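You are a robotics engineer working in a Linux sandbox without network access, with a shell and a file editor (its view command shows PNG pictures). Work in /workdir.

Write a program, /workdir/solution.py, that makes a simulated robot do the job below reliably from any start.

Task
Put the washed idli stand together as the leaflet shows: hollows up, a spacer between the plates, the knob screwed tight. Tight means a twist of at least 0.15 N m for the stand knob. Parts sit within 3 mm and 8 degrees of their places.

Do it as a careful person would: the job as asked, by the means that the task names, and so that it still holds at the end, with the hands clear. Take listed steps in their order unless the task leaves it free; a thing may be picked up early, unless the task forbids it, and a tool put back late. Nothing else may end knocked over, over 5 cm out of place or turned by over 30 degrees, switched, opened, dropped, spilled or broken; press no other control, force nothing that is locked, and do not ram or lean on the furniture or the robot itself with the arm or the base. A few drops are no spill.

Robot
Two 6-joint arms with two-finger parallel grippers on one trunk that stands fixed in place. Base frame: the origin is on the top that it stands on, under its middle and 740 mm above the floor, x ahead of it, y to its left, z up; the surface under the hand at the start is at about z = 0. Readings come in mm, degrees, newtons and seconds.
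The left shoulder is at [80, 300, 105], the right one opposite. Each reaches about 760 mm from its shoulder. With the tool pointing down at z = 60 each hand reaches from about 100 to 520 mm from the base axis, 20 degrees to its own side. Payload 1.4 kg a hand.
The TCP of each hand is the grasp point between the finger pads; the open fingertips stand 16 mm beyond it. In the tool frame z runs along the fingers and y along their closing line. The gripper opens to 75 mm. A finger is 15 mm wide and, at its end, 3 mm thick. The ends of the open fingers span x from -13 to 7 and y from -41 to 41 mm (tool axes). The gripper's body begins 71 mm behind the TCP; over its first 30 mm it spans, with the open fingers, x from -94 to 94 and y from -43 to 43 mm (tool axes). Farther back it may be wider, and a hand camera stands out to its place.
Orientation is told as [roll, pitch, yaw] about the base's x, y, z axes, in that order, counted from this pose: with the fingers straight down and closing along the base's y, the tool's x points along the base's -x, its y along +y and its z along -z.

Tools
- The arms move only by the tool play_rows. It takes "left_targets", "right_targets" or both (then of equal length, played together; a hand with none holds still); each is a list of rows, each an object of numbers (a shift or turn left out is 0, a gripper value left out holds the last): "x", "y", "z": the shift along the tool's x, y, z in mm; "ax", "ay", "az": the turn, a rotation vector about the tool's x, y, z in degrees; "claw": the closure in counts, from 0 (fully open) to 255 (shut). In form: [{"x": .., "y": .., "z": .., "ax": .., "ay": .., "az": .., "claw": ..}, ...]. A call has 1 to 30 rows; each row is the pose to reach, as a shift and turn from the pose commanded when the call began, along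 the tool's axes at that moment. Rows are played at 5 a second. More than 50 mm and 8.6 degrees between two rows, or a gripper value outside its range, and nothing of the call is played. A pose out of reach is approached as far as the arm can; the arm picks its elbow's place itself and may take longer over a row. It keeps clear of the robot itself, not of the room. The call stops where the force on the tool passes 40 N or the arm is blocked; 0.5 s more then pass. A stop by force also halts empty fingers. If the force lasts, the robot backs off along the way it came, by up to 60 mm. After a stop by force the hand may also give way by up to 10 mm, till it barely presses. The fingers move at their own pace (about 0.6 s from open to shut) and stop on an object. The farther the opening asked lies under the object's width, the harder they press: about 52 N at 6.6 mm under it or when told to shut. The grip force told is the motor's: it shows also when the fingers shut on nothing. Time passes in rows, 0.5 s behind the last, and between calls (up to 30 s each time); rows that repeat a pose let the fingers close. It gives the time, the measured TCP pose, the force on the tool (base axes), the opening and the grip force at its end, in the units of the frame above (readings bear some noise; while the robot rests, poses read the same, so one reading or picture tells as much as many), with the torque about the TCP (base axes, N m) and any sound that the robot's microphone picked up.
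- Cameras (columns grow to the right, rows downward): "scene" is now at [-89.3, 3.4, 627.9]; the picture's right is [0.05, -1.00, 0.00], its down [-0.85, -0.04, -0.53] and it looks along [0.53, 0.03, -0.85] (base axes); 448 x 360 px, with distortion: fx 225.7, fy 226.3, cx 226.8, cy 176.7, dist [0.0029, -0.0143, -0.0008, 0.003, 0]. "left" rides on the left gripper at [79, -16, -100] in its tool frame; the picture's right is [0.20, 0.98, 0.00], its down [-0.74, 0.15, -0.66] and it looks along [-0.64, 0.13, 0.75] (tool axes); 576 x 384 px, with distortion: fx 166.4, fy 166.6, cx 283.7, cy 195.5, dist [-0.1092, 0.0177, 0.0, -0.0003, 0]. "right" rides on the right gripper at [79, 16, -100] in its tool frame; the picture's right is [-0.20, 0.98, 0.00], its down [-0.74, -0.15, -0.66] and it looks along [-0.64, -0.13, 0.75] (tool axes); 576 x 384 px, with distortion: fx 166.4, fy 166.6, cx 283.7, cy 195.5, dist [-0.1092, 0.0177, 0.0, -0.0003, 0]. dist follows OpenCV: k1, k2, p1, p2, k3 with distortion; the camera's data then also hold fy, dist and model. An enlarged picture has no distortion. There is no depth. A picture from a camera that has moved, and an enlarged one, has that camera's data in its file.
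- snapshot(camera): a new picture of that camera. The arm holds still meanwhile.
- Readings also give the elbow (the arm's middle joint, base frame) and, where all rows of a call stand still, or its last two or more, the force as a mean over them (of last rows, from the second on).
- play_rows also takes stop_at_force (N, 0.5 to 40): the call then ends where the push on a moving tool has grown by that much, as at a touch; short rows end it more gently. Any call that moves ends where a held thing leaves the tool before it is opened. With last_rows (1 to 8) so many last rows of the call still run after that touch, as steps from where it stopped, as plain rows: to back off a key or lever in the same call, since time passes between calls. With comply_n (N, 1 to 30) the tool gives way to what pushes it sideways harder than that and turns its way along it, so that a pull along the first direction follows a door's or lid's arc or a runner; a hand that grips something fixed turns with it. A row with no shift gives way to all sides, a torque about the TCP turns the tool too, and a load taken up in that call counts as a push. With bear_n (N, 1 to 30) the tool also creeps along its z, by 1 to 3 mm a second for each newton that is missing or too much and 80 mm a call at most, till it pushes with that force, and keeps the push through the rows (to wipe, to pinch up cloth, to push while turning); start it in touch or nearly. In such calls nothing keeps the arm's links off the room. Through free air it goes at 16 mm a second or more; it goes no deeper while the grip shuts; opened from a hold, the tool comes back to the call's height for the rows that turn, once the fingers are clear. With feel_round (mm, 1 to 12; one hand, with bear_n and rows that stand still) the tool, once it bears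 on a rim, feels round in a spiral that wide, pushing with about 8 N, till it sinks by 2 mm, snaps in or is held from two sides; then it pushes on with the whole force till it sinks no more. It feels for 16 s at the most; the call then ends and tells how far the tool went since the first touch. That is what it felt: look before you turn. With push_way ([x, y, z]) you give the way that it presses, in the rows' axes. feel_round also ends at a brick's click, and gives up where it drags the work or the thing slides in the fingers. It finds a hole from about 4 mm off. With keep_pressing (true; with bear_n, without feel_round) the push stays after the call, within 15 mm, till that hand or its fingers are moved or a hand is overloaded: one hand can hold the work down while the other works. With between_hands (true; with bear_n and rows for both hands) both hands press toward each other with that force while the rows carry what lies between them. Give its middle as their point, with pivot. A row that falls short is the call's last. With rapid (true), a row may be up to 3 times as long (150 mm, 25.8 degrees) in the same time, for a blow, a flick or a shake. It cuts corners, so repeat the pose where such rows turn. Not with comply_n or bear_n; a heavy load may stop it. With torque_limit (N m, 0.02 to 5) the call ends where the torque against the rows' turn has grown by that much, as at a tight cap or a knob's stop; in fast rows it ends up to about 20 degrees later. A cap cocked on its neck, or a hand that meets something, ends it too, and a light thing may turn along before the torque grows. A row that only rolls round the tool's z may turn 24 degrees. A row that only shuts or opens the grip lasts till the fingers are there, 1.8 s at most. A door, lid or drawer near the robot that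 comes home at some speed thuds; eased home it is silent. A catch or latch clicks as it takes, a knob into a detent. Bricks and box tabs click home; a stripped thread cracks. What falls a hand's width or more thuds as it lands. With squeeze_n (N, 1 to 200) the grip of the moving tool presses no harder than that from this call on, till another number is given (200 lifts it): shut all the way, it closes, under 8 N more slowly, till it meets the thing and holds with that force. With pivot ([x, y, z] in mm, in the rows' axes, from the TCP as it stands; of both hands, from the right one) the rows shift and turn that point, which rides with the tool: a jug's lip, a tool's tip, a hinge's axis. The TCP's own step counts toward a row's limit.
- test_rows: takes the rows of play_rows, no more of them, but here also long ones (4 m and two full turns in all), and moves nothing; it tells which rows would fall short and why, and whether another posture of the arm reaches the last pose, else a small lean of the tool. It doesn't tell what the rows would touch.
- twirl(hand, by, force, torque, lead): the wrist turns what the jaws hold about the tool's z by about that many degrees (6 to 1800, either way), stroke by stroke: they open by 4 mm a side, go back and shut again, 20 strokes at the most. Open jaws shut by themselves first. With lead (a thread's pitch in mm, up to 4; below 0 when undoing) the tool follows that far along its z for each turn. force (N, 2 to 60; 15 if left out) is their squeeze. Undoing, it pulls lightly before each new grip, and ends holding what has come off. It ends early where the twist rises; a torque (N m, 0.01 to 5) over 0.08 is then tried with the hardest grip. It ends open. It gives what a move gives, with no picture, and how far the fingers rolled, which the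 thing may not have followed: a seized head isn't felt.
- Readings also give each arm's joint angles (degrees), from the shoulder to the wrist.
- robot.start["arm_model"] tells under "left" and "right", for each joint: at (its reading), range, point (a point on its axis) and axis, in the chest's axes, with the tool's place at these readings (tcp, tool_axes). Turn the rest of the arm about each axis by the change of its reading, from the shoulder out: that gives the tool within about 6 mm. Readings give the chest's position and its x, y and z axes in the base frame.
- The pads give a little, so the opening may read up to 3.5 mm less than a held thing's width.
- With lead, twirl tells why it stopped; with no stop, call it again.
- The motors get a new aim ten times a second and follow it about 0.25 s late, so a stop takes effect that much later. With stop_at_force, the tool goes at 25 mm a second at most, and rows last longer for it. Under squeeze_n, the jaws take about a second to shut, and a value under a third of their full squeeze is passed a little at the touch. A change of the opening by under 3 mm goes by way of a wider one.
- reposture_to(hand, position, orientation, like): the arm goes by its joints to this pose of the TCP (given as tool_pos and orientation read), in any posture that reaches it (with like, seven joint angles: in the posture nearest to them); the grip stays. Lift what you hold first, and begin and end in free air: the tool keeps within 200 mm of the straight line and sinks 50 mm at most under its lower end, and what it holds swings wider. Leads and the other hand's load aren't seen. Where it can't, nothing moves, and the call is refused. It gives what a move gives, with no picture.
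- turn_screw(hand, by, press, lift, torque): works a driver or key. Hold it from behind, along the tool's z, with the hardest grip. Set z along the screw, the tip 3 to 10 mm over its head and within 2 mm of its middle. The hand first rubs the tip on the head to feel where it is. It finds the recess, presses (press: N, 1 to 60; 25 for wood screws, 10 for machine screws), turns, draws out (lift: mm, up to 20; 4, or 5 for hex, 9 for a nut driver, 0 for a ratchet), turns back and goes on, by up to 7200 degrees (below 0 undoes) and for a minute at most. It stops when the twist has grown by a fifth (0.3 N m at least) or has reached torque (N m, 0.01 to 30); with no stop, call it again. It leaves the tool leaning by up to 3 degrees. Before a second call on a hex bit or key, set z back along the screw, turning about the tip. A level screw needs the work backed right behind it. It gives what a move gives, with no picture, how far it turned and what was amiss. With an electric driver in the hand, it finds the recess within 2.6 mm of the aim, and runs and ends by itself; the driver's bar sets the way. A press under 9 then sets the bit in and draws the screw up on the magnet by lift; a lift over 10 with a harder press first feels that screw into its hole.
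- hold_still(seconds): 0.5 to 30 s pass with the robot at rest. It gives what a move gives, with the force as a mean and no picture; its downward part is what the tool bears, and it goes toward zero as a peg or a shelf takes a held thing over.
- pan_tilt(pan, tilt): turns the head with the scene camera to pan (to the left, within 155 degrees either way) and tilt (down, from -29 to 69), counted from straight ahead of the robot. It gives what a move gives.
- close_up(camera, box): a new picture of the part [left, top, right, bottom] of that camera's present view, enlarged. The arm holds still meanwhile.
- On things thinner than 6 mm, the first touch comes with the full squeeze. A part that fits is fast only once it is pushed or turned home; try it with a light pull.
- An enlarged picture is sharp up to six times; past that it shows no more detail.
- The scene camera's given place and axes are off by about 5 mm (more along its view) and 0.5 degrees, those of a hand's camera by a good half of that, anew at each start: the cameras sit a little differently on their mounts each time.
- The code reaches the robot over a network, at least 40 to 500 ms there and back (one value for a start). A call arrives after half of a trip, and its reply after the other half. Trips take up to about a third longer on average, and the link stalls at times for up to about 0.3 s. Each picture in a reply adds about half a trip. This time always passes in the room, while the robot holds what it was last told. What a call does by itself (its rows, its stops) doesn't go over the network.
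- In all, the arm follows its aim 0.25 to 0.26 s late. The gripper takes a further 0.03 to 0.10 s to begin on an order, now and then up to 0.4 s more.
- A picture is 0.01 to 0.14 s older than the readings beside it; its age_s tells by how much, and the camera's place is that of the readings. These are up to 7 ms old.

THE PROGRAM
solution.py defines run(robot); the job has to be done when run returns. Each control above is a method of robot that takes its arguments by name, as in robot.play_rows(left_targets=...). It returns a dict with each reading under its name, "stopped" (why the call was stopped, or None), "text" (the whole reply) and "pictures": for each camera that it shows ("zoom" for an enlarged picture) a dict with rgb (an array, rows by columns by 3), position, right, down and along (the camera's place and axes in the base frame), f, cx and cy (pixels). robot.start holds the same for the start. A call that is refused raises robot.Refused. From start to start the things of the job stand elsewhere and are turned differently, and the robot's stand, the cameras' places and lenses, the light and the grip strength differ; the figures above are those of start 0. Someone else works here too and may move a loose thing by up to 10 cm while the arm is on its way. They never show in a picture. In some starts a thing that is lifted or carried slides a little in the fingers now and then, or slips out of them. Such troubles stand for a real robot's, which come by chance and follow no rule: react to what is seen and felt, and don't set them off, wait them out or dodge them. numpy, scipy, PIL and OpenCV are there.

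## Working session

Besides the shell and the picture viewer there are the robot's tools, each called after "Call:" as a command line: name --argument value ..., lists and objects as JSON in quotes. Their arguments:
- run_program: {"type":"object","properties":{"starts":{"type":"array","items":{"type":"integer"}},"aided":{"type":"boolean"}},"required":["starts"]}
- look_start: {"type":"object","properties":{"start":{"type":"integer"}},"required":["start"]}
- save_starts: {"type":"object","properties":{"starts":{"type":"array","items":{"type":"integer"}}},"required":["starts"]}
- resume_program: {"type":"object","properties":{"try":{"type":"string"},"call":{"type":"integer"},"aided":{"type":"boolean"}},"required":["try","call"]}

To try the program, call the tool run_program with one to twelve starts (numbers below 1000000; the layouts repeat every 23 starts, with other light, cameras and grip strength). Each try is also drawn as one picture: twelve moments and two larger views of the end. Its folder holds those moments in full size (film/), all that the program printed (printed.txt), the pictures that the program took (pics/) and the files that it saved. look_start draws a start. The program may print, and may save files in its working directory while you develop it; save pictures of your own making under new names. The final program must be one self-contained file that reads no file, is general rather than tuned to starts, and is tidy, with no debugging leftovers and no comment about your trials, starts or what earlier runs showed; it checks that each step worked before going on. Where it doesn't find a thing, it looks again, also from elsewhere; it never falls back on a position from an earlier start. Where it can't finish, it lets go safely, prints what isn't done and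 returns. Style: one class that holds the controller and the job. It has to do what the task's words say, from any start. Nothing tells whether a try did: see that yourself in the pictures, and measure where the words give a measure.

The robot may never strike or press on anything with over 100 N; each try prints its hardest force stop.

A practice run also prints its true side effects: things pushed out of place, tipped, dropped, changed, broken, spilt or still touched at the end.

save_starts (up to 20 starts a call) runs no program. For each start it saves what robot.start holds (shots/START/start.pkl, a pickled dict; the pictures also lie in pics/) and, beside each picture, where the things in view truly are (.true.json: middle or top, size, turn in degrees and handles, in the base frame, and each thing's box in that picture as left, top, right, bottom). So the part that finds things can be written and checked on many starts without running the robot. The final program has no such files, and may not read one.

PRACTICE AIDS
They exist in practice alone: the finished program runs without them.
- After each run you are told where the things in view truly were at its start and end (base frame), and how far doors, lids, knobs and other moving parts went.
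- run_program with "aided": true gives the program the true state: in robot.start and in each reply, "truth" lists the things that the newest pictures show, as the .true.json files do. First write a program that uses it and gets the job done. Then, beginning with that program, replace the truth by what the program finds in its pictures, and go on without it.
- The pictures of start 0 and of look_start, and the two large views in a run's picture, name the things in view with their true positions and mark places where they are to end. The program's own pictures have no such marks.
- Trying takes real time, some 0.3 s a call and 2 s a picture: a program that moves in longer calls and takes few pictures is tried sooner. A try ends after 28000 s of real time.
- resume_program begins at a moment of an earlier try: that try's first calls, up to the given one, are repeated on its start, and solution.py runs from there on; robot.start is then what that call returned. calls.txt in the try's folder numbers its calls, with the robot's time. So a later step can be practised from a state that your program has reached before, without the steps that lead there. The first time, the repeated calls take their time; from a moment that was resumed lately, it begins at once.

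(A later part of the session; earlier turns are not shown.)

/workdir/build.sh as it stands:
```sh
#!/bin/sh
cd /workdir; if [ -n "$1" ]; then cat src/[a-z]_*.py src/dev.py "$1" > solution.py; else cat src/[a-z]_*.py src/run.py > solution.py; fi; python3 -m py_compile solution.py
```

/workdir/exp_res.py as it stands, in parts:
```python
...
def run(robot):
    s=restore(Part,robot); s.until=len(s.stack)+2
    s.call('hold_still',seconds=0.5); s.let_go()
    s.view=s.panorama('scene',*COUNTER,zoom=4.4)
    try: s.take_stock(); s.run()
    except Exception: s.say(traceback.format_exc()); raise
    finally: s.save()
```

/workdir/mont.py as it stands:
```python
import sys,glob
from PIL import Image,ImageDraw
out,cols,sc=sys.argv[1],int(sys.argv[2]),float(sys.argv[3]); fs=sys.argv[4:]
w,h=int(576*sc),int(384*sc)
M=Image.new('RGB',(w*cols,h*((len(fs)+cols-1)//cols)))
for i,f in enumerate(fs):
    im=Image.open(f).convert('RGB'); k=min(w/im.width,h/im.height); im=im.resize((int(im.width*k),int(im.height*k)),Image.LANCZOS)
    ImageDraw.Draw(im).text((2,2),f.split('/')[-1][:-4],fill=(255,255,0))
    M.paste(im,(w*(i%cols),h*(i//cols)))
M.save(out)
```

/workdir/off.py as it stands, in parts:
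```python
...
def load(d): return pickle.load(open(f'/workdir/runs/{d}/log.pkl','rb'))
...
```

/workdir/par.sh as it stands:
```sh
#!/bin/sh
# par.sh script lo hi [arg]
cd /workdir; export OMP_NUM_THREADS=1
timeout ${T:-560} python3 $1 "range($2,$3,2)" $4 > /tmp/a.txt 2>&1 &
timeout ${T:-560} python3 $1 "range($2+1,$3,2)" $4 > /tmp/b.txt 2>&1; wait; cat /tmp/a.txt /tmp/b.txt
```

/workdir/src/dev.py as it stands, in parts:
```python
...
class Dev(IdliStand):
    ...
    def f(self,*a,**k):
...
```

Call:
resume_program --try "033_start57" --call 300

```text
start 57: the program ran to its end; ended at 1044 s after 728 calls; force stops 0; side effects: none; picture: runs/038_start57/film.png
truly, at the start (base frame, mm): idli stand foot middle [260.0, -126.0, 65.0], turned -127.0 degrees; idli plate middle [283.0, 130.0, 16.0], turned -91.0 degrees; spacer sleeve middle [214.0, 255.0, 16.0], turned -167.0 degrees; idli plate middle [239.0, -353.0, 16.0], turned -74.0 degrees; spacer sleeve middle [284.0, -658.0, 12.0], turned 31.0 degrees; idli plate middle [446.0, 237.0, 16.0], turned -51.0 degrees; spacer sleeve middle [262.0, 237.0, 16.0], turned -38.0 degrees; idli plate middle [391.0, -474.0, 16.0], turned -34.0 degrees; stand knob middle [425.0, -331.0, 24.0], turned -94.0 degrees; green tray middle [365.0, 183.0, 6.0], turned -91.0 degrees; light green tray middle [315.0, -413.0, 6.0], turned -94.0 degrees; leaflet middle [635.0, -200.0, 133.0], turned -86.0 degrees
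truly, at the end (base frame, mm): idli stand foot middle [261.0, -126.0, 65.0], turned -126.0 degrees; idli plate middle [261.0, -126.0, 58.0], turned -73.0 degrees; idli plate middle [262.0, -126.0, 31.0], turned -29.0 degrees; idli plate middle [446.0, 237.0, 16.0], turned -51.0 degrees; spacer sleeve middle [261.0, -126.0, 45.0], turned -42.0 degrees; idli plate middle [261.0, -126.0, 86.0], turned 62.0 degrees; stand knob middle [425.0, -331.0, 24.0], turned -94.0 degrees
033_start57
Trying again: the plate is not in its place.
Trying again: the plate is not in its place.
Trying again: the plate is not in its place.
Not done, as the plate is not in its place. Still to do: put on a plate, put on a spacer, put on a plate, put on a knob, tighten the knob.
```

```bash
cd /workdir; grep -v "peer\|see [sk][a-z]* scene\|let_go" runs/038_start57/notes.txt | sed "s/, 'knob'.*//" | cut -c1-230 | head -90
```

```text
22 265s survey
47 265s   = [ 255.5 -120.9    0. ] {'plate': '([ 385.7 -468.8   17.9]/0 [440.6 241.1  18.3]/0)', 'spacer': '([ 277.9 -652.5   12. ]/0)'
47 265s spacer_seated
61 300s   = spacer_seated False
61 300s search
61 300s inspect spacer [-47. -21.   9.]/90
68 334s inspect spacer [ 276.8 -189.5    9. ]/90
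89 354s inspect spacer [ 573.3 -544.9    9. ]/90
109 371s inspect spacer [ 161.8 -262.1   13. ]/90
132 395s inspect spacer [276.5 -65.9  65. ]/0
136 403s inspect spacer [ 359.  -454.1   18.9]/90
142 412s inspect spacer [ 371.  -517.5   18.9]/90
146 415s inspect spacer [487.3 275.8  19.3]/90
152 423s inspect spacer [ 432.4 -503.5   18.9]/90
158 432s   = [ 255.5 -120.9    0. ] {'plate': '([ 385.7 -468.8   17.9]/0 [440.6 241.1  18.3]/0)', 'spacer': '([ 277.9 -652.5   12. ]/0)'
160 436s add spacer
161 436s     see plate scene  [ 255.5 -120.9   61. ] -> [ 0.   0.2  0.1  0.  -0.   0. ] 
163 436s pick right spacer [ 277.9 -652.5   12. ]/0 [-1.   1.7 16.9]/158
167 443s     see spacer right  [ 277.9 -652.5   12. ] -> [-0.7 -1.5  0.2  0.   0.   0. ] q0.48
175 449s     see spacer right  [ 277.2 -654.    12.3] -> [ 1.9 -0.8  0.2 -0.  -0.   0. ] q0.83
178 452s     see spacer right held [ 279.1 -653.4   42.9] -> [-1.2 -0.3  0.4 -0.3  0.5 -0. ] q0.80
178 452s approach right spacer
183 457s     see plate right  [ 255.5 -120.8   61.1] -> [-0.3 -0.  -0.3 -0.2  0.   0.1] 
183 457s   = approach [ 255.5 -120.8   71.7]/0
183 457s thread right spacer [ 255.5 -120.8   71.7]/0
184 457s     see spacer right held [ 257.9 -123.2  157.4] -> [-0.4 -0.4  0.1  0.3 -0.5 -0. ] q0.83
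186 458s     see plate right  [ 255.5 -120.8   61.1] -> [ 0.4 -0.2 -0.4 -0.1  0.1 -0.1] 
187 458s     see spacer right held [ 255.5 -121.7  150.3] -> [-0.1  0.2  0.4  0.1 -0.2 -0.1] q0.83
196 466s     see spacer right held [ 256.3 -121.3  132. ] -> [ 0.3 -0.2  0.1  0.3 -0.3 -0. ] q0.82
196 466s lower right spacer [ 255.9 -121.    71.7]/0
206 480s add plate
207 480s     see plate scene  [ 255.9 -121.    60.7] -> [-0.5 -0.5 -1.3 10.  -3.9  0. ] 
209 480s pick right plate [ 385.7 -468.8   17.9]/0 [-39.2 -67.4  18.8]/166
213 488s     see plate right  [ 385.7 -468.8   17.9] -> [-0.1 -1.5  0.1  0.  -0.  -0.2] 
220 494s     see plate right  [ 385.7 -470.3   17.9] -> [ 0.3  0.7  0.1 -0.  -0.   0.1] 
223 496s     see plate scene held [ 382.3 -467.1   46. ] -> [-2.3  3.7 -1.  -0.2  0.6  3.3] 
223 496s approach right plate
229 500s     see plate right  [ 255.4 -121.4   59.4] -> None 
230 500s     see plate scene  [ 255.4 -121.4   59.4] -> None 
234 504s     see plate scene  [ 255.4 -121.4   59.4] -> [-0.   0.   0.1  0.   0.   0. ] 
235 504s     see plate scene held [ 298.2 -300.3  102.6] -> [ 0.9 -1.3 -0.5 -0.4  0.1 -0.2] 
240 507s     see plate right  [ 255.4 -121.4   59.5] -> None 
241 507s     see plate scene  [ 255.4 -121.4   59.5] -> None 
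241 507s   = approach [ 255.4 -121.4   86.5]/0
241 507s thread right plate [ 255.4 -121.4   86.5]/0
242 507s     see plate scene held [ 255.1 -123.   159.9] -> [ 0.5 -0.1  0.5  0.1 -0.2 -0. ] 
245 509s     see plate scene held [ 255.4 -120.   139.3] -> [-0.2  0.1 -0.1 -0.   0.1 -0.1] 
251 514s     see plate scene held [ 254.4 -121.6  125.8] -> [-0.2  0.4 -0.5 -0.1 -0.1  0.1] 
251 514s lower right plate [ 255.4 -121.4   86.5]/0
254 517s     see plate scene held [ 255.9 -121.1   94.2] -> [-0.8  0.6  0.1 -0.1 -0.1  0.1] 
261 525s plate_seated
262 525s     see plate scene  [ 255.4 -121.4   86.5] -> [-0.2 -0.3  1.5  9.6 -4.7  0.3] 
262 525s   = plate_seated False
262 525s !! add the plate is not in its place
262 525s plate_seated
263 525s     see plate scene  [ 255.4 -121.4   86.5] -> [-0.2 -0.3  1.5  9.6 -4.7  0.3] 
263 525s   = plate_seated False
263 525s survey
286 525s   = [ 255.4 -121.4   -0.2] {'plate': '([440.6 241.1  18.3]/0 [ 255.3 -121.7   87.9]/11)', 'spacer': '()'
286 525s search
286 525s inspect spacer [-47. -21.   9.]/90
286 525s inspect spacer [129. 427.   9.]/90
304 581s inspect spacer [ 583.4 -529.2    9. ]/90
308 588s inspect spacer [ 599.1 -473.1    9. ]/90
339 621s inspect spacer [487.3 275.8  19.3]/90
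343 631s inspect spacer [427.6 282.1  19.3]/90
347 634s inspect spacer [483.3 210.4  19.3]/90
351 636s inspect spacer [ 254.4 -174.4   60.5]/90
351 636s inspect spacer [417.6 220.1  19.3]/90
355 639s   = [ 255.4 -121.4   -0.2] {'plate': '([440.6 241.1  18.3]/0 [ 255.3 -121.7   87.9]/11)', 'spacer': '()'
357 643s add plate
358 643s     see plate scene  [ 255.4 -121.4   59.5] -> [ -0.1  -0.3  28.4  11.1  -0.9 -44.6] 
362 643s pick right plate [ 255.3 -121.7   87.9]/11 [ 67.4 -39.2  18.8]/166
366 655s     see plate right  [ 255.3 -121.7   87.9] -> [-0.7  0.9  0.   0.   0.2  0.3] 
371 659s     see plate right  [ 254.6 -120.8   87.9] -> [ 1.8 -1.4 -0.4 -0.  -0.1 -0.3] 
374 662s     see plate scene held [ 252.2 -124.9  148.3] -> [-3.  -0.5 -1.4 -0.9 -1.2  3.2] 
374 662s approach right plate
378 664s     see plate right  [ 255.4 -121.4   59.5] -> None 
379 664s     see plate scene  [ 255.4 -121.4   59.5] -> [-3.6  1.1  3.7  0.9  0.8  2.9] 
379 664s   = approach [ 255.4 -121.4   86.5]/0
379 664s thread right plate [ 255.4 -121.4   86.5]/0
380 664s     see plate scene held [ 255.3 -123.9  159.5] -> [ 0.3 -0.4  0.3 -0.  -0.1  0.1] 
383 666s     see plate scene held [ 255.4 -121.   139.5] -> [-0.5  0.3  0.3  0.1  0.3  0.1] 
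392 674s     see plate scene held [ 255.2 -121.5  126.2] -> [-0.5  0.1  0.1  0.3 -0.   0.1] 
392 674s lower right plate [ 255.4 -121.4   86.5]/0
395 676s     see plate scene held [ 254.1 -121.2   91.5] -> [ 0.3 -0.7  0.2  0.1  0.1 -0.1] 
401 684s plate_seated
402 684s     see plate scene  [ 255.4 -121.4   86.5] -> [-1.6 -0.9  1.4  9.3 -4.1  0.6] 
402 684s   = plate_seated False
402 684s !! add the plate is not in its place
```

```bash
cd /workdir; ./build.sh && awk 'length>120' solution.py; wc -l solution.py; tail -5 solution.py; python3 -m pyflakes solution.py 2>&1 | head; ./par.sh dry.py 39 45 2>&1 | cut -c1-160; cp solution.py final_039.py
```

```text
1833 solution.py
            print(f'Not done, as {trouble}. Still to do: {", ".join(left)}.')


def run(robot):
    IdliStand(robot).run()
python3.13: No module named pyflakes
39 L16 v9 v8 pL sL pR sR pL sL pR <knob to [ 350. -292.]> kR  22s
41 L18 v10 v8 pL sL pL sL pL <spacer to [ 171. -432.]> sR pR kR  19s
43 L20 v10 v9 pL sL pL sL <plate to [ 237. -269.]> pL sR pR kR  20s
40 L17 v8 v9 pL sL pR sL <stand to [ 161. -149.]> pR sR pL kR  16s
42 L19 v9 v10 <plate to [ 363. -251.]> pR sR pL sR pR sL pL kR  22s
44 L21 v9 v10 pR sR pR sR pR <spacer to [268. 474.]> sL pL kR  27s
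```

Call:
run_program --starts '[200,201,202,203,204,205,206,207,208,209,210,211]'

```text
start 200: the program ran to its end; ended at 830 s after 799 calls; force stops 0; side effects: none; picture: runs/039_start200/film.png
truly, at the start (base frame, mm): idli stand foot middle [169.0, 30.0, 65.0], turned -84.0 degrees; idli plate middle [230.0, 246.0, 16.0], turned -90.0 degrees; spacer sleeve middle [333.0, 546.0, 12.0], turned -148.0 degrees; idli plate middle [231.0, -256.0, 16.0], turned -76.0 degrees; spacer sleeve middle [257.0, -125.0, 12.0], turned 162.0 degrees; idli plate middle [390.0, 356.0, 16.0], turned -50.0 degrees; spacer sleeve middle [299.0, 114.0, 12.0], turned 140.0 degrees; idli plate middle [377.0, -383.0, 16.0], turned -36.0 degrees; stand knob middle [403.0, -222.0, 24.0], turned -108.0 degrees; green tray middle [310.0, 301.0, 6.0], turned -90.0 degrees; light green tray middle [304.0, -319.0, 6.0], turned -96.0 degrees; leaflet middle [596.0, -11.0, 133.0], turned -90.0 degrees
truly, at the end (base frame, mm): idli plate middle [173.0, 33.0, 31.0], turned -121.0 degrees; spacer sleeve middle [173.0, 33.0, 99.0], turned 56.0 degrees; idli plate middle [173.0, 33.0, 58.0], turned -77.0 degrees; idli plate middle [173.0, 33.0, 85.0], turned -122.0 degrees; spacer sleeve middle [173.0, 33.0, 45.0], turned 151.0 degrees; idli plate middle [173.0, 33.0, 112.0], turned 13.0 degrees; stand knob middle [172.0, 33.0, 133.0], turned -104.0 degrees
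Trying again: the spacer does not get down to its place.
The idli stand is put together and its knob is tight.

start 201: the program ran to its end; ended at 806 s after 705 calls; force stops 0; side effects: none; picture: runs/039_start201/film.png
truly, at the start (base frame, mm): idli stand foot middle [155.0, -50.0, 65.0], turned -146.0 degrees; idli plate middle [240.0, 215.0, 16.0], turned -90.0 degrees; spacer sleeve middle [372.0, 186.0, 16.0], turned 19.0 degrees; idli plate middle [240.0, -315.0, 16.0], turned -70.0 degrees; spacer sleeve middle [92.0, -501.0, 12.0], turned -44.0 degrees; idli plate middle [400.0, 325.0, 16.0], turned -50.0 degrees; spacer sleeve middle [249.0, 361.0, 16.0], turned -71.0 degrees; idli plate middle [400.0, -425.0, 16.0], turned -30.0 degrees; stand knob middle [424.0, -280.0, 24.0], turned -90.0 degrees; green tray middle [320.0, 270.0, 6.0], turned -90.0 degrees; light green tray middle [320.0, -370.0, 6.0], turned -90.0 degrees; leaflet middle [603.0, -68.0, 133.0], turned -90.0 degrees
truly, at the end (base frame, mm): idli plate middle [155.0, -51.0, 31.0], turned -140.0 degrees; spacer sleeve middle [154.0, -51.0, 45.0], turned -50.0 degrees; idli plate middle [154.0, -51.0, 58.0], turned -5.0 degrees; idli plate middle [154.0, -50.0, 112.0], turned -96.0 degrees; spacer sleeve middle [154.0, -51.0, 72.0], turned 158.0 degrees; idli plate middle [154.0, -50.0, 85.0], turned 39.0 degrees; stand knob middle [154.0, -51.0, 133.0], turned -71.0 degrees
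The idli stand is put together and its knob is tight.

start 202: the program ran to its end; ended at 875 s after 698 calls; force stops 0; side effects: none; picture: runs/039_start202/film.png
truly, at the start (base frame, mm): idli stand foot middle [307.0, 131.0, 65.0], turned 88.0 degrees; idli plate middle [282.0, 321.0, 16.0], turned -92.0 degrees; spacer sleeve middle [383.0, 575.0, 12.0], turned -151.0 degrees; idli plate middle [243.0, -181.0, 16.0], turned -63.0 degrees; spacer sleeve middle [228.0, -488.0, 12.0], turned 3.0 degrees; idli plate middle [447.0, 424.0, 16.0], turned -52.0 degrees; spacer sleeve middle [459.0, 83.0, 12.0], turned -167.0 degrees; idli plate middle [415.0, -271.0, 16.0], turned -23.0 degrees; stand knob middle [421.0, -124.0, 24.0], turned -83.0 degrees; green tray middle [364.0, 372.0, 6.0], turned -92.0 degrees; light green tray middle [329.0, -226.0, 6.0], turned -83.0 degrees; leaflet middle [650.0, 39.0, 133.0], turned -90.0 degrees
truly, at the end (base frame, mm): idli stand foot middle [308.0, 128.0, 65.0], turned 78.0 degrees; idli plate middle [308.0, 129.0, 31.0], turned -141.0 degrees; spacer sleeve middle [308.0, 129.0, 72.0], turned 137.0 degrees; idli plate middle [308.0, 129.0, 58.0], turned -6.0 degrees; idli plate middle [308.0, 129.0, 85.0], turned -141.0 degrees; spacer sleeve middle [308.0, 129.0, 45.0], turned 154.0 degrees; idli plate middle [309.0, 128.0, 112.0], turned -7.0 degrees; stand knob middle [308.0, 128.0, 133.0], turned -113.0 degrees
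Trying again: the knob is no longer where it was.
The idli stand is put together and its knob is tight.

start 203: the program ran to its end; ended at 858 s after 774 calls; force stops 0; side effects: none; picture: runs/039_start203/film.png
truly, at the start (base frame, mm): idli stand foot middle [403.0, -57.0, 65.0], turned -170.0 degrees; idli plate middle [290.0, 215.0, 16.0], turned -90.0 degrees; spacer sleeve middle [322.0, 484.0, 12.0], turned -107.0 degrees; idli plate middle [290.0, -315.0, 16.0], turned -70.0 degrees; spacer sleeve middle [133.0, -490.0, 12.0], turned 71.0 degrees; idli plate middle [472.0, 323.0, 17.0], turned -83.0 degrees; spacer sleeve middle [407.0, 72.0, 12.0], turned 114.0 degrees; idli plate middle [450.0, -425.0, 16.0], turned -30.0 degrees; stand knob middle [473.0, -261.0, 24.0], turned 125.0 degrees; green tray middle [370.0, 270.0, 6.0], turned -90.0 degrees; light green tray middle [370.0, -370.0, 6.0], turned -90.0 degrees; leaflet middle [645.0, -50.0, 133.0], turned -90.0 degrees
truly, at the end (base frame, mm): idli stand foot middle [401.0, -52.0, 65.0], turned 180.0 degrees; idli plate middle [401.0, -51.0, 58.0], turned -85.0 degrees; spacer sleeve middle [401.0, -52.0, 99.0], turned 146.0 degrees; idli plate middle [401.0, -52.0, 31.0], turned -40.0 degrees; idli plate middle [401.0, -52.0, 112.0], turned -176.0 degrees; spacer sleeve middle [401.0, -52.0, 45.0], turned 94.0 degrees; idli plate middle [401.0, -51.0, 85.0], turned 49.0 degrees; stand knob middle [401.0, -52.0, 133.0], turned 98.0 degrees
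Trying again: the spacer does not get down to its place.
Trying again: the knob is no longer where it was.
The idli stand is put together and its knob is tight.

start 204: the program ran to its end; ended at 906 s after 704 calls; force stops 0; side effects: none; picture: runs/039_start204/film.png
truly, at the start (base frame, mm): idli stand foot middle [276.0, 134.0, 65.0], turned 179.0 degrees; idli plate middle [290.0, 315.0, 16.0], turned -90.0 degrees; spacer sleeve middle [197.0, 551.0, 12.0], turned 106.0 degrees; idli plate middle [268.0, -216.0, 16.0], turned -74.0 degrees; idli plate middle [450.0, 425.0, 16.0], turned -50.0 degrees; spacer sleeve middle [377.0, 179.0, 12.0], turned -28.0 degrees; idli plate middle [420.0, -337.0, 16.0], turned -34.0 degrees; stand knob middle [454.0, -195.0, 24.0], turned -94.0 degrees; light green tray middle [344.0, -277.0, 6.0], turned -94.0 degrees; green tray middle [370.0, 370.0, 6.0], turned -90.0 degrees; leaflet middle [645.0, 50.0, 133.0], turned -90.0 degrees
truly, at the end (base frame, mm): idli stand foot middle [275.0, 135.0, 65.0], turned 172.0 degrees; idli plate middle [276.0, 135.0, 31.0], turned -127.0 degrees; idli plate middle [275.0, 135.0, 85.0], turned -38.0 degrees; idli plate middle [276.0, 135.0, 58.0], turned -83.0 degrees; spacer sleeve middle [275.0, 135.0, 45.0], turned 25.0 degrees; idli plate middle [274.0, 135.0, 112.0], turned 6.0 degrees; stand knob middle [275.0, 135.0, 133.0], turned -99.0 degrees
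The idli stand is put together and its knob is tight.

start 205: the program ran to its end; ended at 823 s after 734 calls; force stops 0; side effects: none; picture: runs/039_start205/film.png
truly, at the start (base frame, mm): idli stand foot middle [447.0, -85.0, 65.0], turned -176.0 degrees; idli plate middle [278.0, 281.0, 16.0], turned -80.0 degrees; spacer sleeve middle [407.0, 124.0, 12.0], turned 126.0 degrees; idli plate middle [290.0, -265.0, 16.0], turned -70.0 degrees; spacer sleeve middle [249.0, -513.0, 12.0], turned 167.0 degrees; idli plate middle [416.0, 418.0, 16.0], turned -40.0 degrees; idli plate middle [450.0, -375.0, 16.0], turned -30.0 degrees; stand knob middle [474.0, -230.0, 24.0], turned -90.0 degrees; light green tray middle [370.0, -320.0, 6.0], turned -90.0 degrees; green tray middle [347.0, 350.0, 6.0], turned -80.0 degrees; leaflet middle [645.0, 0.0, 133.0], turned -90.0 degrees
truly, at the end (base frame, mm): idli stand foot middle [446.0, -85.0, 65.0], turned 175.0 degrees; idli plate middle [445.0, -85.0, 85.0], turned -140.0 degrees; spacer sleeve middle [447.0, -85.0, 45.0], turned 87.0 degrees; idli plate middle [446.0, -85.0, 31.0], turned -49.0 degrees; idli plate middle [446.0, -86.0, 112.0], turned -96.0 degrees; idli plate middle [445.0, -85.0, 58.0], turned -5.0 degrees; stand knob middle [446.0, -85.0, 133.0], turned -157.0 degrees
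Trying again: the plate is no longer where it was.
The idli stand is put together and its knob is tight.

start 206: the program ran to its end; ended at 851 s after 702 calls; force stops 0; side effects: none; picture: runs/039_start206/film.png
truly, at the start (base frame, mm): idli stand foot middle [216.0, -81.0, 65.0], turned 83.0 degrees; idli plate middle [240.0, 156.0, 16.0], turned -90.0 degrees; spacer sleeve middle [355.0, 262.0, 16.0], turned 140.0 degrees; idli plate middle [241.0, -399.0, 16.0], turned -68.0 degrees; spacer sleeve middle [327.0, -629.0, 12.0], turned -85.0 degrees; idli plate middle [466.0, 256.0, 17.0], turned -88.0 degrees; spacer sleeve middle [377.0, 80.0, 16.0], turned -106.0 degrees; idli plate middle [404.0, -505.0, 16.0], turned -28.0 degrees; stand knob middle [424.0, -359.0, 24.0], turned -88.0 degrees; green tray middle [320.0, 212.0, 6.0], turned -90.0 degrees; light green tray middle [322.0, -452.0, 6.0], turned -88.0 degrees; leaflet middle [636.0, -260.0, 133.0], turned -89.0 degrees
truly, at the end (base frame, mm): idli plate middle [215.0, -81.0, 31.0], turned -118.0 degrees; spacer sleeve middle [215.0, -80.0, 72.0], turned 76.0 degrees; idli plate middle [215.0, -81.0, 58.0], turned 16.0 degrees; idli plate middle [215.0, -80.0, 85.0], turned -119.0 degrees; spacer sleeve middle [215.0, -80.0, 45.0], turned -110.0 degrees; idli plate middle [215.0, -80.0, 112.0], turned 15.0 degrees; stand knob middle [215.0, -80.0, 133.0], turned -103.0 degrees
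The idli stand is put together and its knob is tight.

start 207: the program ran to its end; ended at 958 s after 802 calls; force stops 0; side effects: none; picture: runs/039_start207/film.png
truly, at the start (base frame, mm): idli stand foot middle [442.0, 57.0, 65.0], turned 14.0 degrees; idli plate middle [267.0, 335.0, 16.0], turned -95.0 degrees; spacer sleeve middle [200.0, 470.0, 16.0], turned 94.0 degrees; idli plate middle [227.0, -221.0, 16.0], turned -62.0 degrees; spacer sleeve middle [330.0, -467.0, 12.0], turned -88.0 degrees; idli plate middle [435.0, 431.0, 16.0], turned -55.0 degrees; spacer sleeve middle [291.0, 447.0, 16.0], turned 28.0 degrees; idli plate middle [401.0, -306.0, 16.0], turned -22.0 degrees; stand knob middle [382.0, -145.0, 24.0], turned 138.0 degrees; light green tray middle [314.0, -264.0, 6.0], turned -82.0 degrees; green tray middle [351.0, 383.0, 6.0], turned -95.0 degrees; leaflet middle [646.0, 55.0, 133.0], turned -89.0 degrees
truly, at the end (base frame, mm): idli stand foot middle [439.0, 65.0, 65.0], turned -4.0 degrees; idli plate middle [440.0, 64.0, 31.0], turned -149.0 degrees; idli plate middle [439.0, 64.0, 58.0], turned -15.0 degrees; idli plate middle [439.0, 64.0, 112.0], turned -106.0 degrees; spacer sleeve middle [439.0, 64.0, 45.0], turned -70.0 degrees; idli plate middle [439.0, 64.0, 85.0], turned 30.0 degrees; stand knob middle [439.0, 65.0, 133.0], turned 92.0 degrees
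Trying again: the knob is no longer where it was.
Trying again: the knob is no longer where it was.
Trying again: the knob is no longer where it was.
The idli stand is put together and its knob is tight.

start 208: the program ran to its end; ended at 717 s after 663 calls; force stops 0; side effects: none; picture: runs/039_start208/film.png
truly, at the start (base frame, mm): idli stand foot middle [304.0, -78.0, 65.0], turned -155.0 degrees; idli plate middle [290.0, 215.0, 16.0], turned -90.0 degrees; idli plate middle [260.0, -300.0, 16.0], turned -67.0 degrees; spacer sleeve middle [207.0, -486.0, 16.0], turned -87.0 degrees; idli plate middle [450.0, 325.0, 16.0], turned -50.0 degrees; spacer sleeve middle [251.0, 89.0, 12.0], turned -159.0 degrees; idli plate middle [426.0, -402.0, 16.0], turned -27.0 degrees; stand knob middle [442.0, -256.0, 24.0], turned -87.0 degrees; green tray middle [370.0, 270.0, 6.0], turned -90.0 degrees; light green tray middle [343.0, -351.0, 6.0], turned -87.0 degrees; leaflet middle [651.0, -71.0, 133.0], turned -89.0 degrees
truly, at the end (base frame, mm): idli plate middle [304.0, -78.0, 58.0], turned -174.0 degrees; idli plate middle [304.0, -78.0, 31.0], turned -39.0 degrees; idli plate middle [304.0, -78.0, 112.0], turned -85.0 degrees; idli plate middle [304.0, -78.0, 85.0], turned 50.0 degrees; stand knob middle [304.0, -78.0, 133.0], turned -111.0 degrees
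The idli stand is put together and its knob is tight.

start 209: the program ran to its end; ended at 911 s after 755 calls; force stops 0; side effects: none; picture: runs/039_start209/film.png
truly, at the start (base frame, mm): idli stand foot middle [160.0, 13.0, 65.0], turned -137.0 degrees; idli plate middle [221.0, 259.0, 16.0], turned -94.0 degrees; spacer sleeve middle [185.0, 522.0, 12.0], turned -171.0 degrees; idli plate middle [240.0, -265.0, 16.0], turned -70.0 degrees; idli plate middle [388.0, 358.0, 16.0], turned -54.0 degrees; spacer sleeve middle [282.0, 96.0, 12.0], turned -150.0 degrees; idli plate middle [400.0, -375.0, 16.0], turned -30.0 degrees; stand knob middle [424.0, -230.0, 24.0], turned -90.0 degrees; light green tray middle [320.0, -320.0, 6.0], turned -90.0 degrees; green tray middle [305.0, 308.0, 6.0], turned -94.0 degrees; leaflet middle [598.0, -38.0, 133.0], turned -89.0 degrees
truly, at the end (base frame, mm): idli plate middle [163.0, 15.0, 31.0], turned -129.0 degrees; idli plate middle [163.0, 15.0, 58.0], turned -84.0 degrees; idli plate middle [163.0, 15.0, 85.0], turned -130.0 degrees; idli plate middle [163.0, 15.0, 112.0], turned 5.0 degrees; stand knob middle [162.0, 16.0, 133.0], turned -80.0 degrees
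The idli stand is put together and its knob is tight.

start 210: the program ran to its end; ended at 966 s after 786 calls; force stops 0; side effects: none; picture: runs/039_start210/film.png
truly, at the start (base frame, mm): idli stand foot middle [170.0, -24.0, 65.0], turned 32.0 degrees; idli plate middle [290.0, 215.0, 16.0], turned -90.0 degrees; spacer sleeve middle [38.0, 154.0, 12.0], turned -138.0 degrees; idli plate middle [265.0, -249.0, 16.0], turned -72.0 degrees; spacer sleeve middle [262.0, -551.0, 12.0], turned -169.0 degrees; idli plate middle [450.0, 325.0, 16.0], turned -50.0 degrees; spacer sleeve middle [511.0, 74.0, 12.0], turned 85.0 degrees; idli plate middle [421.0, -364.0, 16.0], turned -32.0 degrees; stand knob middle [450.0, -220.0, 24.0], turned -92.0 degrees; green tray middle [370.0, 270.0, 6.0], turned -90.0 degrees; light green tray middle [343.0, -306.0, 6.0], turned -92.0 degrees; leaflet middle [645.0, -50.0, 133.0], turned -90.0 degrees
truly, at the end (base frame, mm): idli plate middle [173.0, -23.0, 58.0], turned -159.0 degrees; idli plate middle [172.0, -23.0, 31.0], turned -24.0 degrees; idli plate middle [173.0, -22.0, 112.0], turned -160.0 degrees; spacer sleeve middle [172.0, -22.0, 72.0], turned 31.0 degrees; idli plate middle [173.0, -23.0, 85.0], turned 66.0 degrees; stand knob middle [172.0, -22.0, 133.0], turned -100.0 degrees
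Trying again: the spacer is not between the fingers.
The idli stand is put together and its knob is tight.

start 211: the program ran to its end; ended at 971 s after 874 calls; force stops 0; side effects: none; picture: runs/039_start211/film.png
truly, at the start (base frame, mm): idli stand foot middle [362.0, 124.0, 65.0], turned 13.0 degrees; idli plate middle [230.0, 349.0, 16.0], turned -98.0 degrees; spacer sleeve middle [208.0, 163.0, 12.0], turned -128.0 degrees; idli plate middle [240.0, -201.0, 16.0], turned -72.0 degrees; spacer sleeve middle [229.0, -384.0, 16.0], turned -59.0 degrees; idli plate middle [404.0, 436.0, 16.0], turned -58.0 degrees; spacer sleeve middle [510.0, 168.0, 12.0], turned -56.0 degrees; idli plate middle [396.0, -317.0, 16.0], turned -32.0 degrees; stand knob middle [425.0, -173.0, 24.0], turned -92.0 degrees; light green tray middle [318.0, -259.0, 6.0], turned -92.0 degrees; green tray middle [317.0, 393.0, 6.0], turned -98.0 degrees; leaflet middle [645.0, 50.0, 133.0], turned -90.0 degrees
truly, at the end (base frame, mm): idli stand foot middle [362.0, 126.0, 65.0], turned 2.0 degrees; idli plate middle [362.0, 125.0, 31.0], turned -122.0 degrees; idli plate middle [363.0, 126.0, 85.0], turned -33.0 degrees; idli plate middle [362.0, 126.0, 58.0], turned -77.0 degrees; spacer sleeve middle [362.0, 125.0, 45.0], turned -82.0 degrees; idli plate middle [362.0, 126.0, 112.0], turned 12.0 degrees; stand knob middle [362.0, 126.0, 133.0], turned -128.0 degrees
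Trying again: the spacer slipped out of the fingers.
Trying again: the spacer cannot be set down upright.
The idli stand is put together and its knob is tight.
```

```bash
cd /workdir
head -5 runs/039_start200/calls.txt; ls runs/039_start200/pics | sed -n '1,12p'; cat runs/039_start200/pics/$(ls runs/039_start200/pics | grep json | sed -n 10p) | head -c 600; echo
python3 - <<'E'
import itertools
for s in (200,203,207,210,211):
    rows=[l.split() for l in open(f'/workdir/runs/039_start{s}/calls.txt') if l[0].isdigit()]
    out=[]
    for k,g in itertools.groupby(rows,key=lambda r:r[3]):
        g=list(g)
        if k=='close_up' and len(g)>12: out.append((g[0][0],g[0][1]))
    print(s,out)
E
```

```text
1 0.1 s test_rows
2 4.1 s play_rows
3 4.2 s test_rows
4 8.2 s play_rows
5 8.3 s close_up
000_left.json
000_left.png
000_right.json
000_right.png
000_scene.json
000_scene.png
006_zoom.json
006_zoom.png
007_zoom.json
007_zoom.png
008_zoom.json
008_zoom.png
{"position": [-89.8, 3.6, 627.4], "right": [0.0505, -0.9987, 0.0], "down": [-0.851, -0.043, -0.5233], "along": [0.5227, 0.0264, -0.8521], "f": 989.8, "cx": 236.6, "cy": 343.8, "age_s": 0.041}
200 [('5', '8.3'), ('240', '220.2')]
203 [('5', '8.5'), ('438', '425.7'), ('527', '515.9')]
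207 [('5', '8.4'), ('457', '436.1'), ('500', '503.2'), ('538', '567.6')]
210 [('5', '8.7'), ('201', '208.1')]
211 [('5', '8.3'), ('370', '338.1'), ('457', '448.3')]
```

```bash
cd /workdir && cat > t43.py <<'E'
import sys,glob,subprocess
fs=[]
for a in sys.argv[1:]:
    d,lo,hi=a.split(':')
    fs+=[f for f in sorted(glob.glob(f'runs/{d}/pics/*_zoom.png')) if int(lo)<=int(f.split('/')[-1].split('_')[0])<=int(hi)]
print(len(fs))
subprocess.run(['python3','mont.py','v/m.png','5','0.5']+fs)
E
for s in 200:205:240 203:400:438; do IFS=: read a b c <<< $s; echo == $a; sed -n "${b},${c}p" runs/039_start$a/calls.txt | awk '{printf "%s:%s:%s ", $1,$2,substr($4,1,4)}'; echo; done; python3 t43.py 039_start200:200:241 039_start203:398:439
```

```text
== 200
205:182.7:play 206:183.6:play 207:184.4:play 208:185.2:play 209:186.2:play 210:187.2:play 211:188.3:play 212:188.4:clos 213:189.8:play 214:191.0:play 215:192.2:play 216:193.6:play 217:194.8:play 218:195.6:play 219:196.4:play 220:197.2:play 221:199.6:play 222:200.8:play 223:200.9:test 224:201.0:test 225:203.4:play 226:204.6:play 227:205.8:play 228:207.0:play 229:207.1:clos 230:208.1:play 231:208.9:play 232:209.7:play 233:210.8:play 234:212.0:play 235:212.8:play 236:214.0:play 237:215.4:play 238:215.5:test 239:220.1:play 240:220.2:clos 
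== 203
400:387.9:play 401:388.8:play 402:388.9:clos 403:389.3:clos 404:390.4:play 405:391.2:play 406:392.1:play 407:392.9:play 408:393.7:play 409:395.0:play 410:396.6:play 411:398.2:play 412:398.4:clos 413:399.8:play 414:399.9:clos 415:401.1:play 416:401.9:play 417:402.0:clos 418:402.3:clos 419:403.4:play 420:404.2:play 421:405.2:play 422:406.5:play 423:407.7:play 424:409.1:play 425:409.2:clos 426:410.8:play 427:412.2:play 428:413.2:play 429:414.5:play 430:415.3:play 431:416.7:play 432:418.1:play 433:419.1:play 434:420.3:play 435:421.4:play 436:421.5:test 437:425.5:play 438:425.7:clos 
20
```

View /workdir/v/m.png

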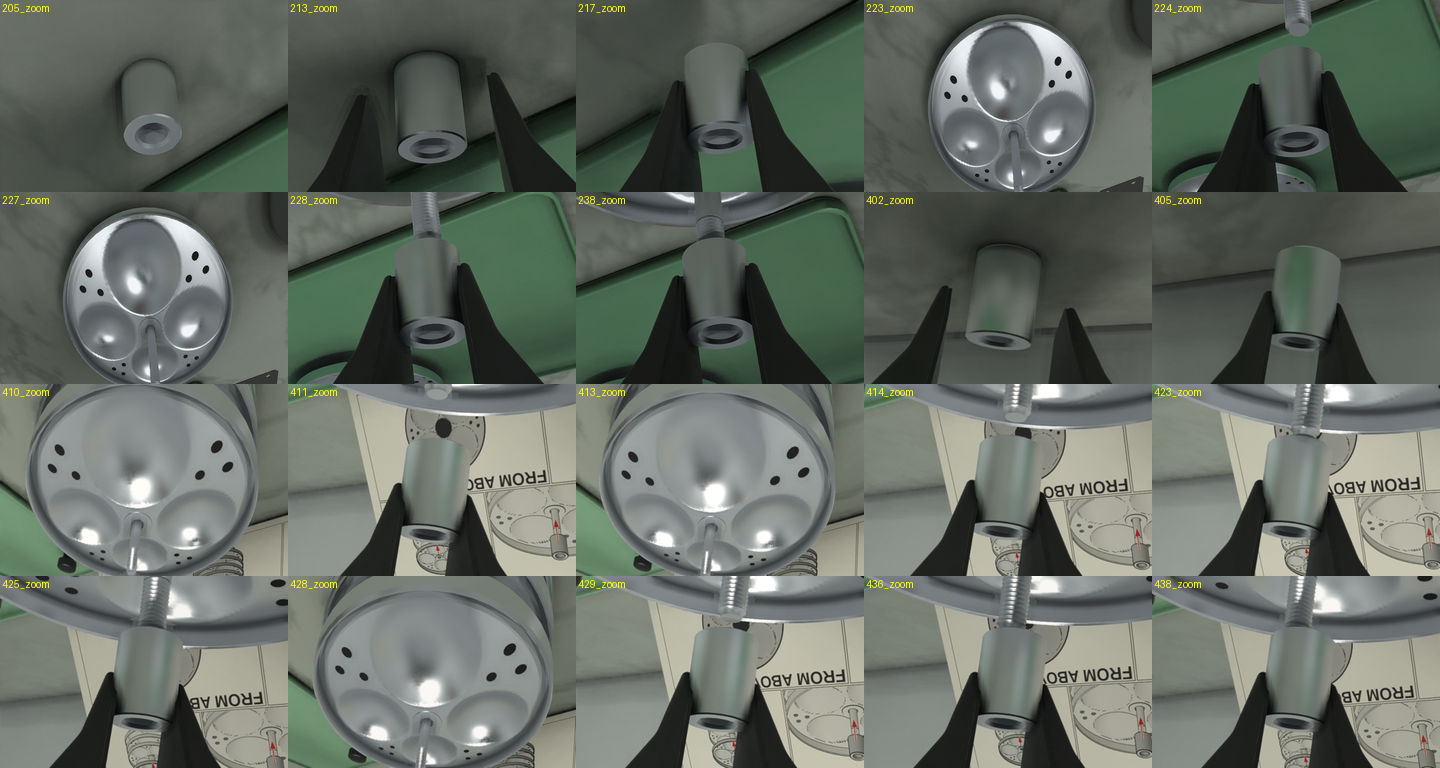

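```bash
cd /workdir && sed -n 380,425p runs/039_start203/calls.txt | awk '{printf "%s:%s:%s ", $1,$2,substr($4,1,4)}'; echo; cat > solution.py <<'E'
def run(robot):
    print(robot.start['text'][:900])
    import cv2
    for c in ('left','right'):
        cv2.imwrite(f'z_{c}.png',robot.close_up(camera=c,box=[170,80,400,233])['pictures']['zoom']['rgb'][...,::-1])
E
```

```text
380:368.9:play 381:369.9:play 382:371.4:play 383:373.0:play 384:374.9:play 385:375.0:clos 386:376.5:play 387:376.6:clos 388:377.7:play 389:378.6:play 390:378.8:clos 391:379.0:clos 392:380.1:play 393:380.9:play 394:382.2:play 395:383.4:play 396:385.1:play 397:385.2:clos 398:386.7:play 399:386.8:clos 400:387.9:play 401:388.8:play 402:388.9:clos 403:389.3:clos 404:390.4:play 405:391.2:play 406:392.1:play 407:392.9:play 408:393.7:play 409:395.0:play 410:396.6:play 411:398.2:play 412:398.4:clos 413:399.8:play 414:399.9:clos 415:401.1:play 416:401.9:play 417:402.0:clos 418:402.3:clos 419:403.4:play 420:404.2:play 421:405.2:play 422:406.5:play 423:407.7:play 424:409.1:play 425:409.2:clos 
```

Call:
resume_program --try "039_start200" --call 220

```text
start 200: the program ran to its end; ended at 198 s after 2 calls; force stops 0; side effects: idli spacer2 is still touched; idli foot is still touched; picture: runs/040_start200/film.png
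truly, at the start (base frame, mm): idli stand foot middle [169.0, 30.0, 65.0], turned -84.0 degrees; idli plate middle [230.0, 246.0, 16.0], turned -90.0 degrees; spacer sleeve middle [333.0, 546.0, 12.0], turned -148.0 degrees; idli plate middle [231.0, -256.0, 16.0], turned -76.0 degrees; spacer sleeve middle [257.0, -125.0, 12.0], turned 162.0 degrees; idli plate middle [390.0, 356.0, 16.0], turned -50.0 degrees; spacer sleeve middle [299.0, 114.0, 12.0], turned 140.0 degrees; idli plate middle [377.0, -383.0, 16.0], turned -36.0 degrees; stand knob middle [403.0, -222.0, 24.0], turned -108.0 degrees; green tray middle [310.0, 301.0, 6.0], turned -90.0 degrees; light green tray middle [304.0, -319.0, 6.0], turned -96.0 degrees; leaflet middle [596.0, -11.0, 133.0], turned -90.0 degrees
truly, at the end (base frame, mm): idli stand foot middle [169.0, 30.0, 65.0], turned -84.0 degrees; idli plate middle [169.0, 30.0, 31.0], turned -110.0 degrees; spacer sleeve middle [333.0, 546.0, 12.0], turned -148.0 degrees; idli plate middle [231.0, -256.0, 16.0], turned -76.0 degrees; spacer sleeve middle [257.0, -125.0, 12.0], turned 162.0 degrees; idli plate middle [390.0, 356.0, 16.0], turned -50.0 degrees; spacer sleeve middle [169.0, 31.0, 52.0], turned 155.0 degrees; idli plate middle [377.0, -383.0, 16.0], turned -36.0 degrees; green tray middle [310.0, 301.0, 6.0], turned -90.0 degrees; light green tray middle [304.0, -319.0, 6.0], turned -96.0 degrees; leaflet middle [596.0, -11.0, 133.0], turned -90.0 degrees
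time: 197.2
left_tool_pos: [321.6, 302.3, 483.8]
left_orientation: [-179.0, -75.8, 179.0]
left_ft_force: [0.1, 0.5, -0.3]
left_torque: [0.04, -0.01, -0.02]
left_opening: 16.8
left_grasp_force: 0.1
left_joint angles: [-1.3, -44.4, 0.0, 104.6, 15.6, 88.9, 0.6]
left_elbow: [-107.6, 295.8, 293.5]
right_tool_pos: [156.5, 53.1, 72.8]
right_orientation: [0.0, -26.1, 75.0]
right_ft_force: [-1.7, -5.5, 14.2]
right_torque: [-0.27, 0.08, -0.03]
right_opening: 16.7
right_grasp_force: 55.9
right_joint angles: [74.6, 7.5, 0.0, 109.8, 36.6, 89.9, -0.3]
right_elbow: [73.1, -249.7, 365.6]
right joints allow a turn about the tool's z of: [120.0, -120.0]
chest position: [-0.0, -0.1, 104.9]
chest axes: [[1.0, 0.0, 0.0001], [0.0, 1.0, 0.0], [-0.0001, 0.0, 1.0]]
head pan, tilt: [2.9, 58.4]
```

```bash
cd /workdir && ./build.sh && cmp solution.py final_039.py; ls runs/040*; python3 - <<'E'
import json,glob
# camera positions of the hand pictures around the stall
for d,lo,hi in (('039_start200',222,262),('039_start203',408,462)):
    for f in sorted(glob.glob(f'/workdir/runs/{d}/pics/*_zoom.json')):
        n=int(f.split('/')[-1].split('_')[0])
        if lo<=n<=hi:
            j=json.load(open(f))
            if j['position'][2]<500: print(d,n,j['position'],j['along'])
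E
```

```text
calls.txt
film
film.png
pics
printed.txt
solution.py
z_left.png
z_right.png
039_start200 223 [110.0, -55.7, 235.4] [0.378, 0.8349, -0.4]
039_start200 224 [110.0, -55.7, 235.4] [0.3779, 0.8348, -0.4003]
039_start200 227 [111.4, -54.1, 226.0] [0.3656, 0.8414, -0.3979]
039_start200 228 [111.5, -54.1, 226.0] [0.3657, 0.8411, -0.3984]
039_start200 238 [110.3, -51.9, 211.9] [0.3674, 0.839, -0.4012]
039_start200 257 [220.6, 47.1, 93.5] [0.5667, 0.7199, -0.401]
039_start203 410 [303.1, 21.2, 203.6] [0.7851, -0.6014, -0.1482]
039_start203 411 [303.6, 21.6, 203.6] [0.7849, -0.6016, -0.1482]
039_start203 413 [305.1, 19.3, 194.2] [0.7772, -0.6123, -0.1449]
039_start203 414 [305.1, 19.4, 194.2] [0.7772, -0.6123, -0.1449]
039_start203 423 [306.2, 16.9, 180.9] [0.7819, -0.6145, -0.1043]
039_start203 425 [303.3, 21.1, 186.7] [0.7762, -0.6088, -0.1641]
039_start203 428 [305.3, 21.6, 189.6] [0.7794, -0.6145, -0.1217]
039_start203 429 [305.2, 21.5, 189.4] [0.7796, -0.6141, -0.1226]
039_start203 436 [307.0, 21.7, 179.8] [0.7821, -0.616, -0.0945]
039_start203 438 [302.7, 25.3, 188.2] [0.7741, -0.6145, -0.1527]
039_start203 441 [306.1, 19.5, 190.8] [0.7812, -0.6135, -0.1156]
039_start203 442 [306.3, 19.7, 190.9] [0.7811, -0.6137, -0.1151]
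039_start203 451 [307.8, 17.9, 177.3] [0.7813, -0.6196, -0.0749]
039_start203 453 [300.6, 23.5, 185.9] [0.7755, -0.6143, -0.1456]
039_start203 456 [301.5, 23.5, 187.4] [0.7815, -0.617, -0.0929]
039_start203 457 [301.2, 23.9, 187.4] [0.7815, -0.6169, -0.0935]
```

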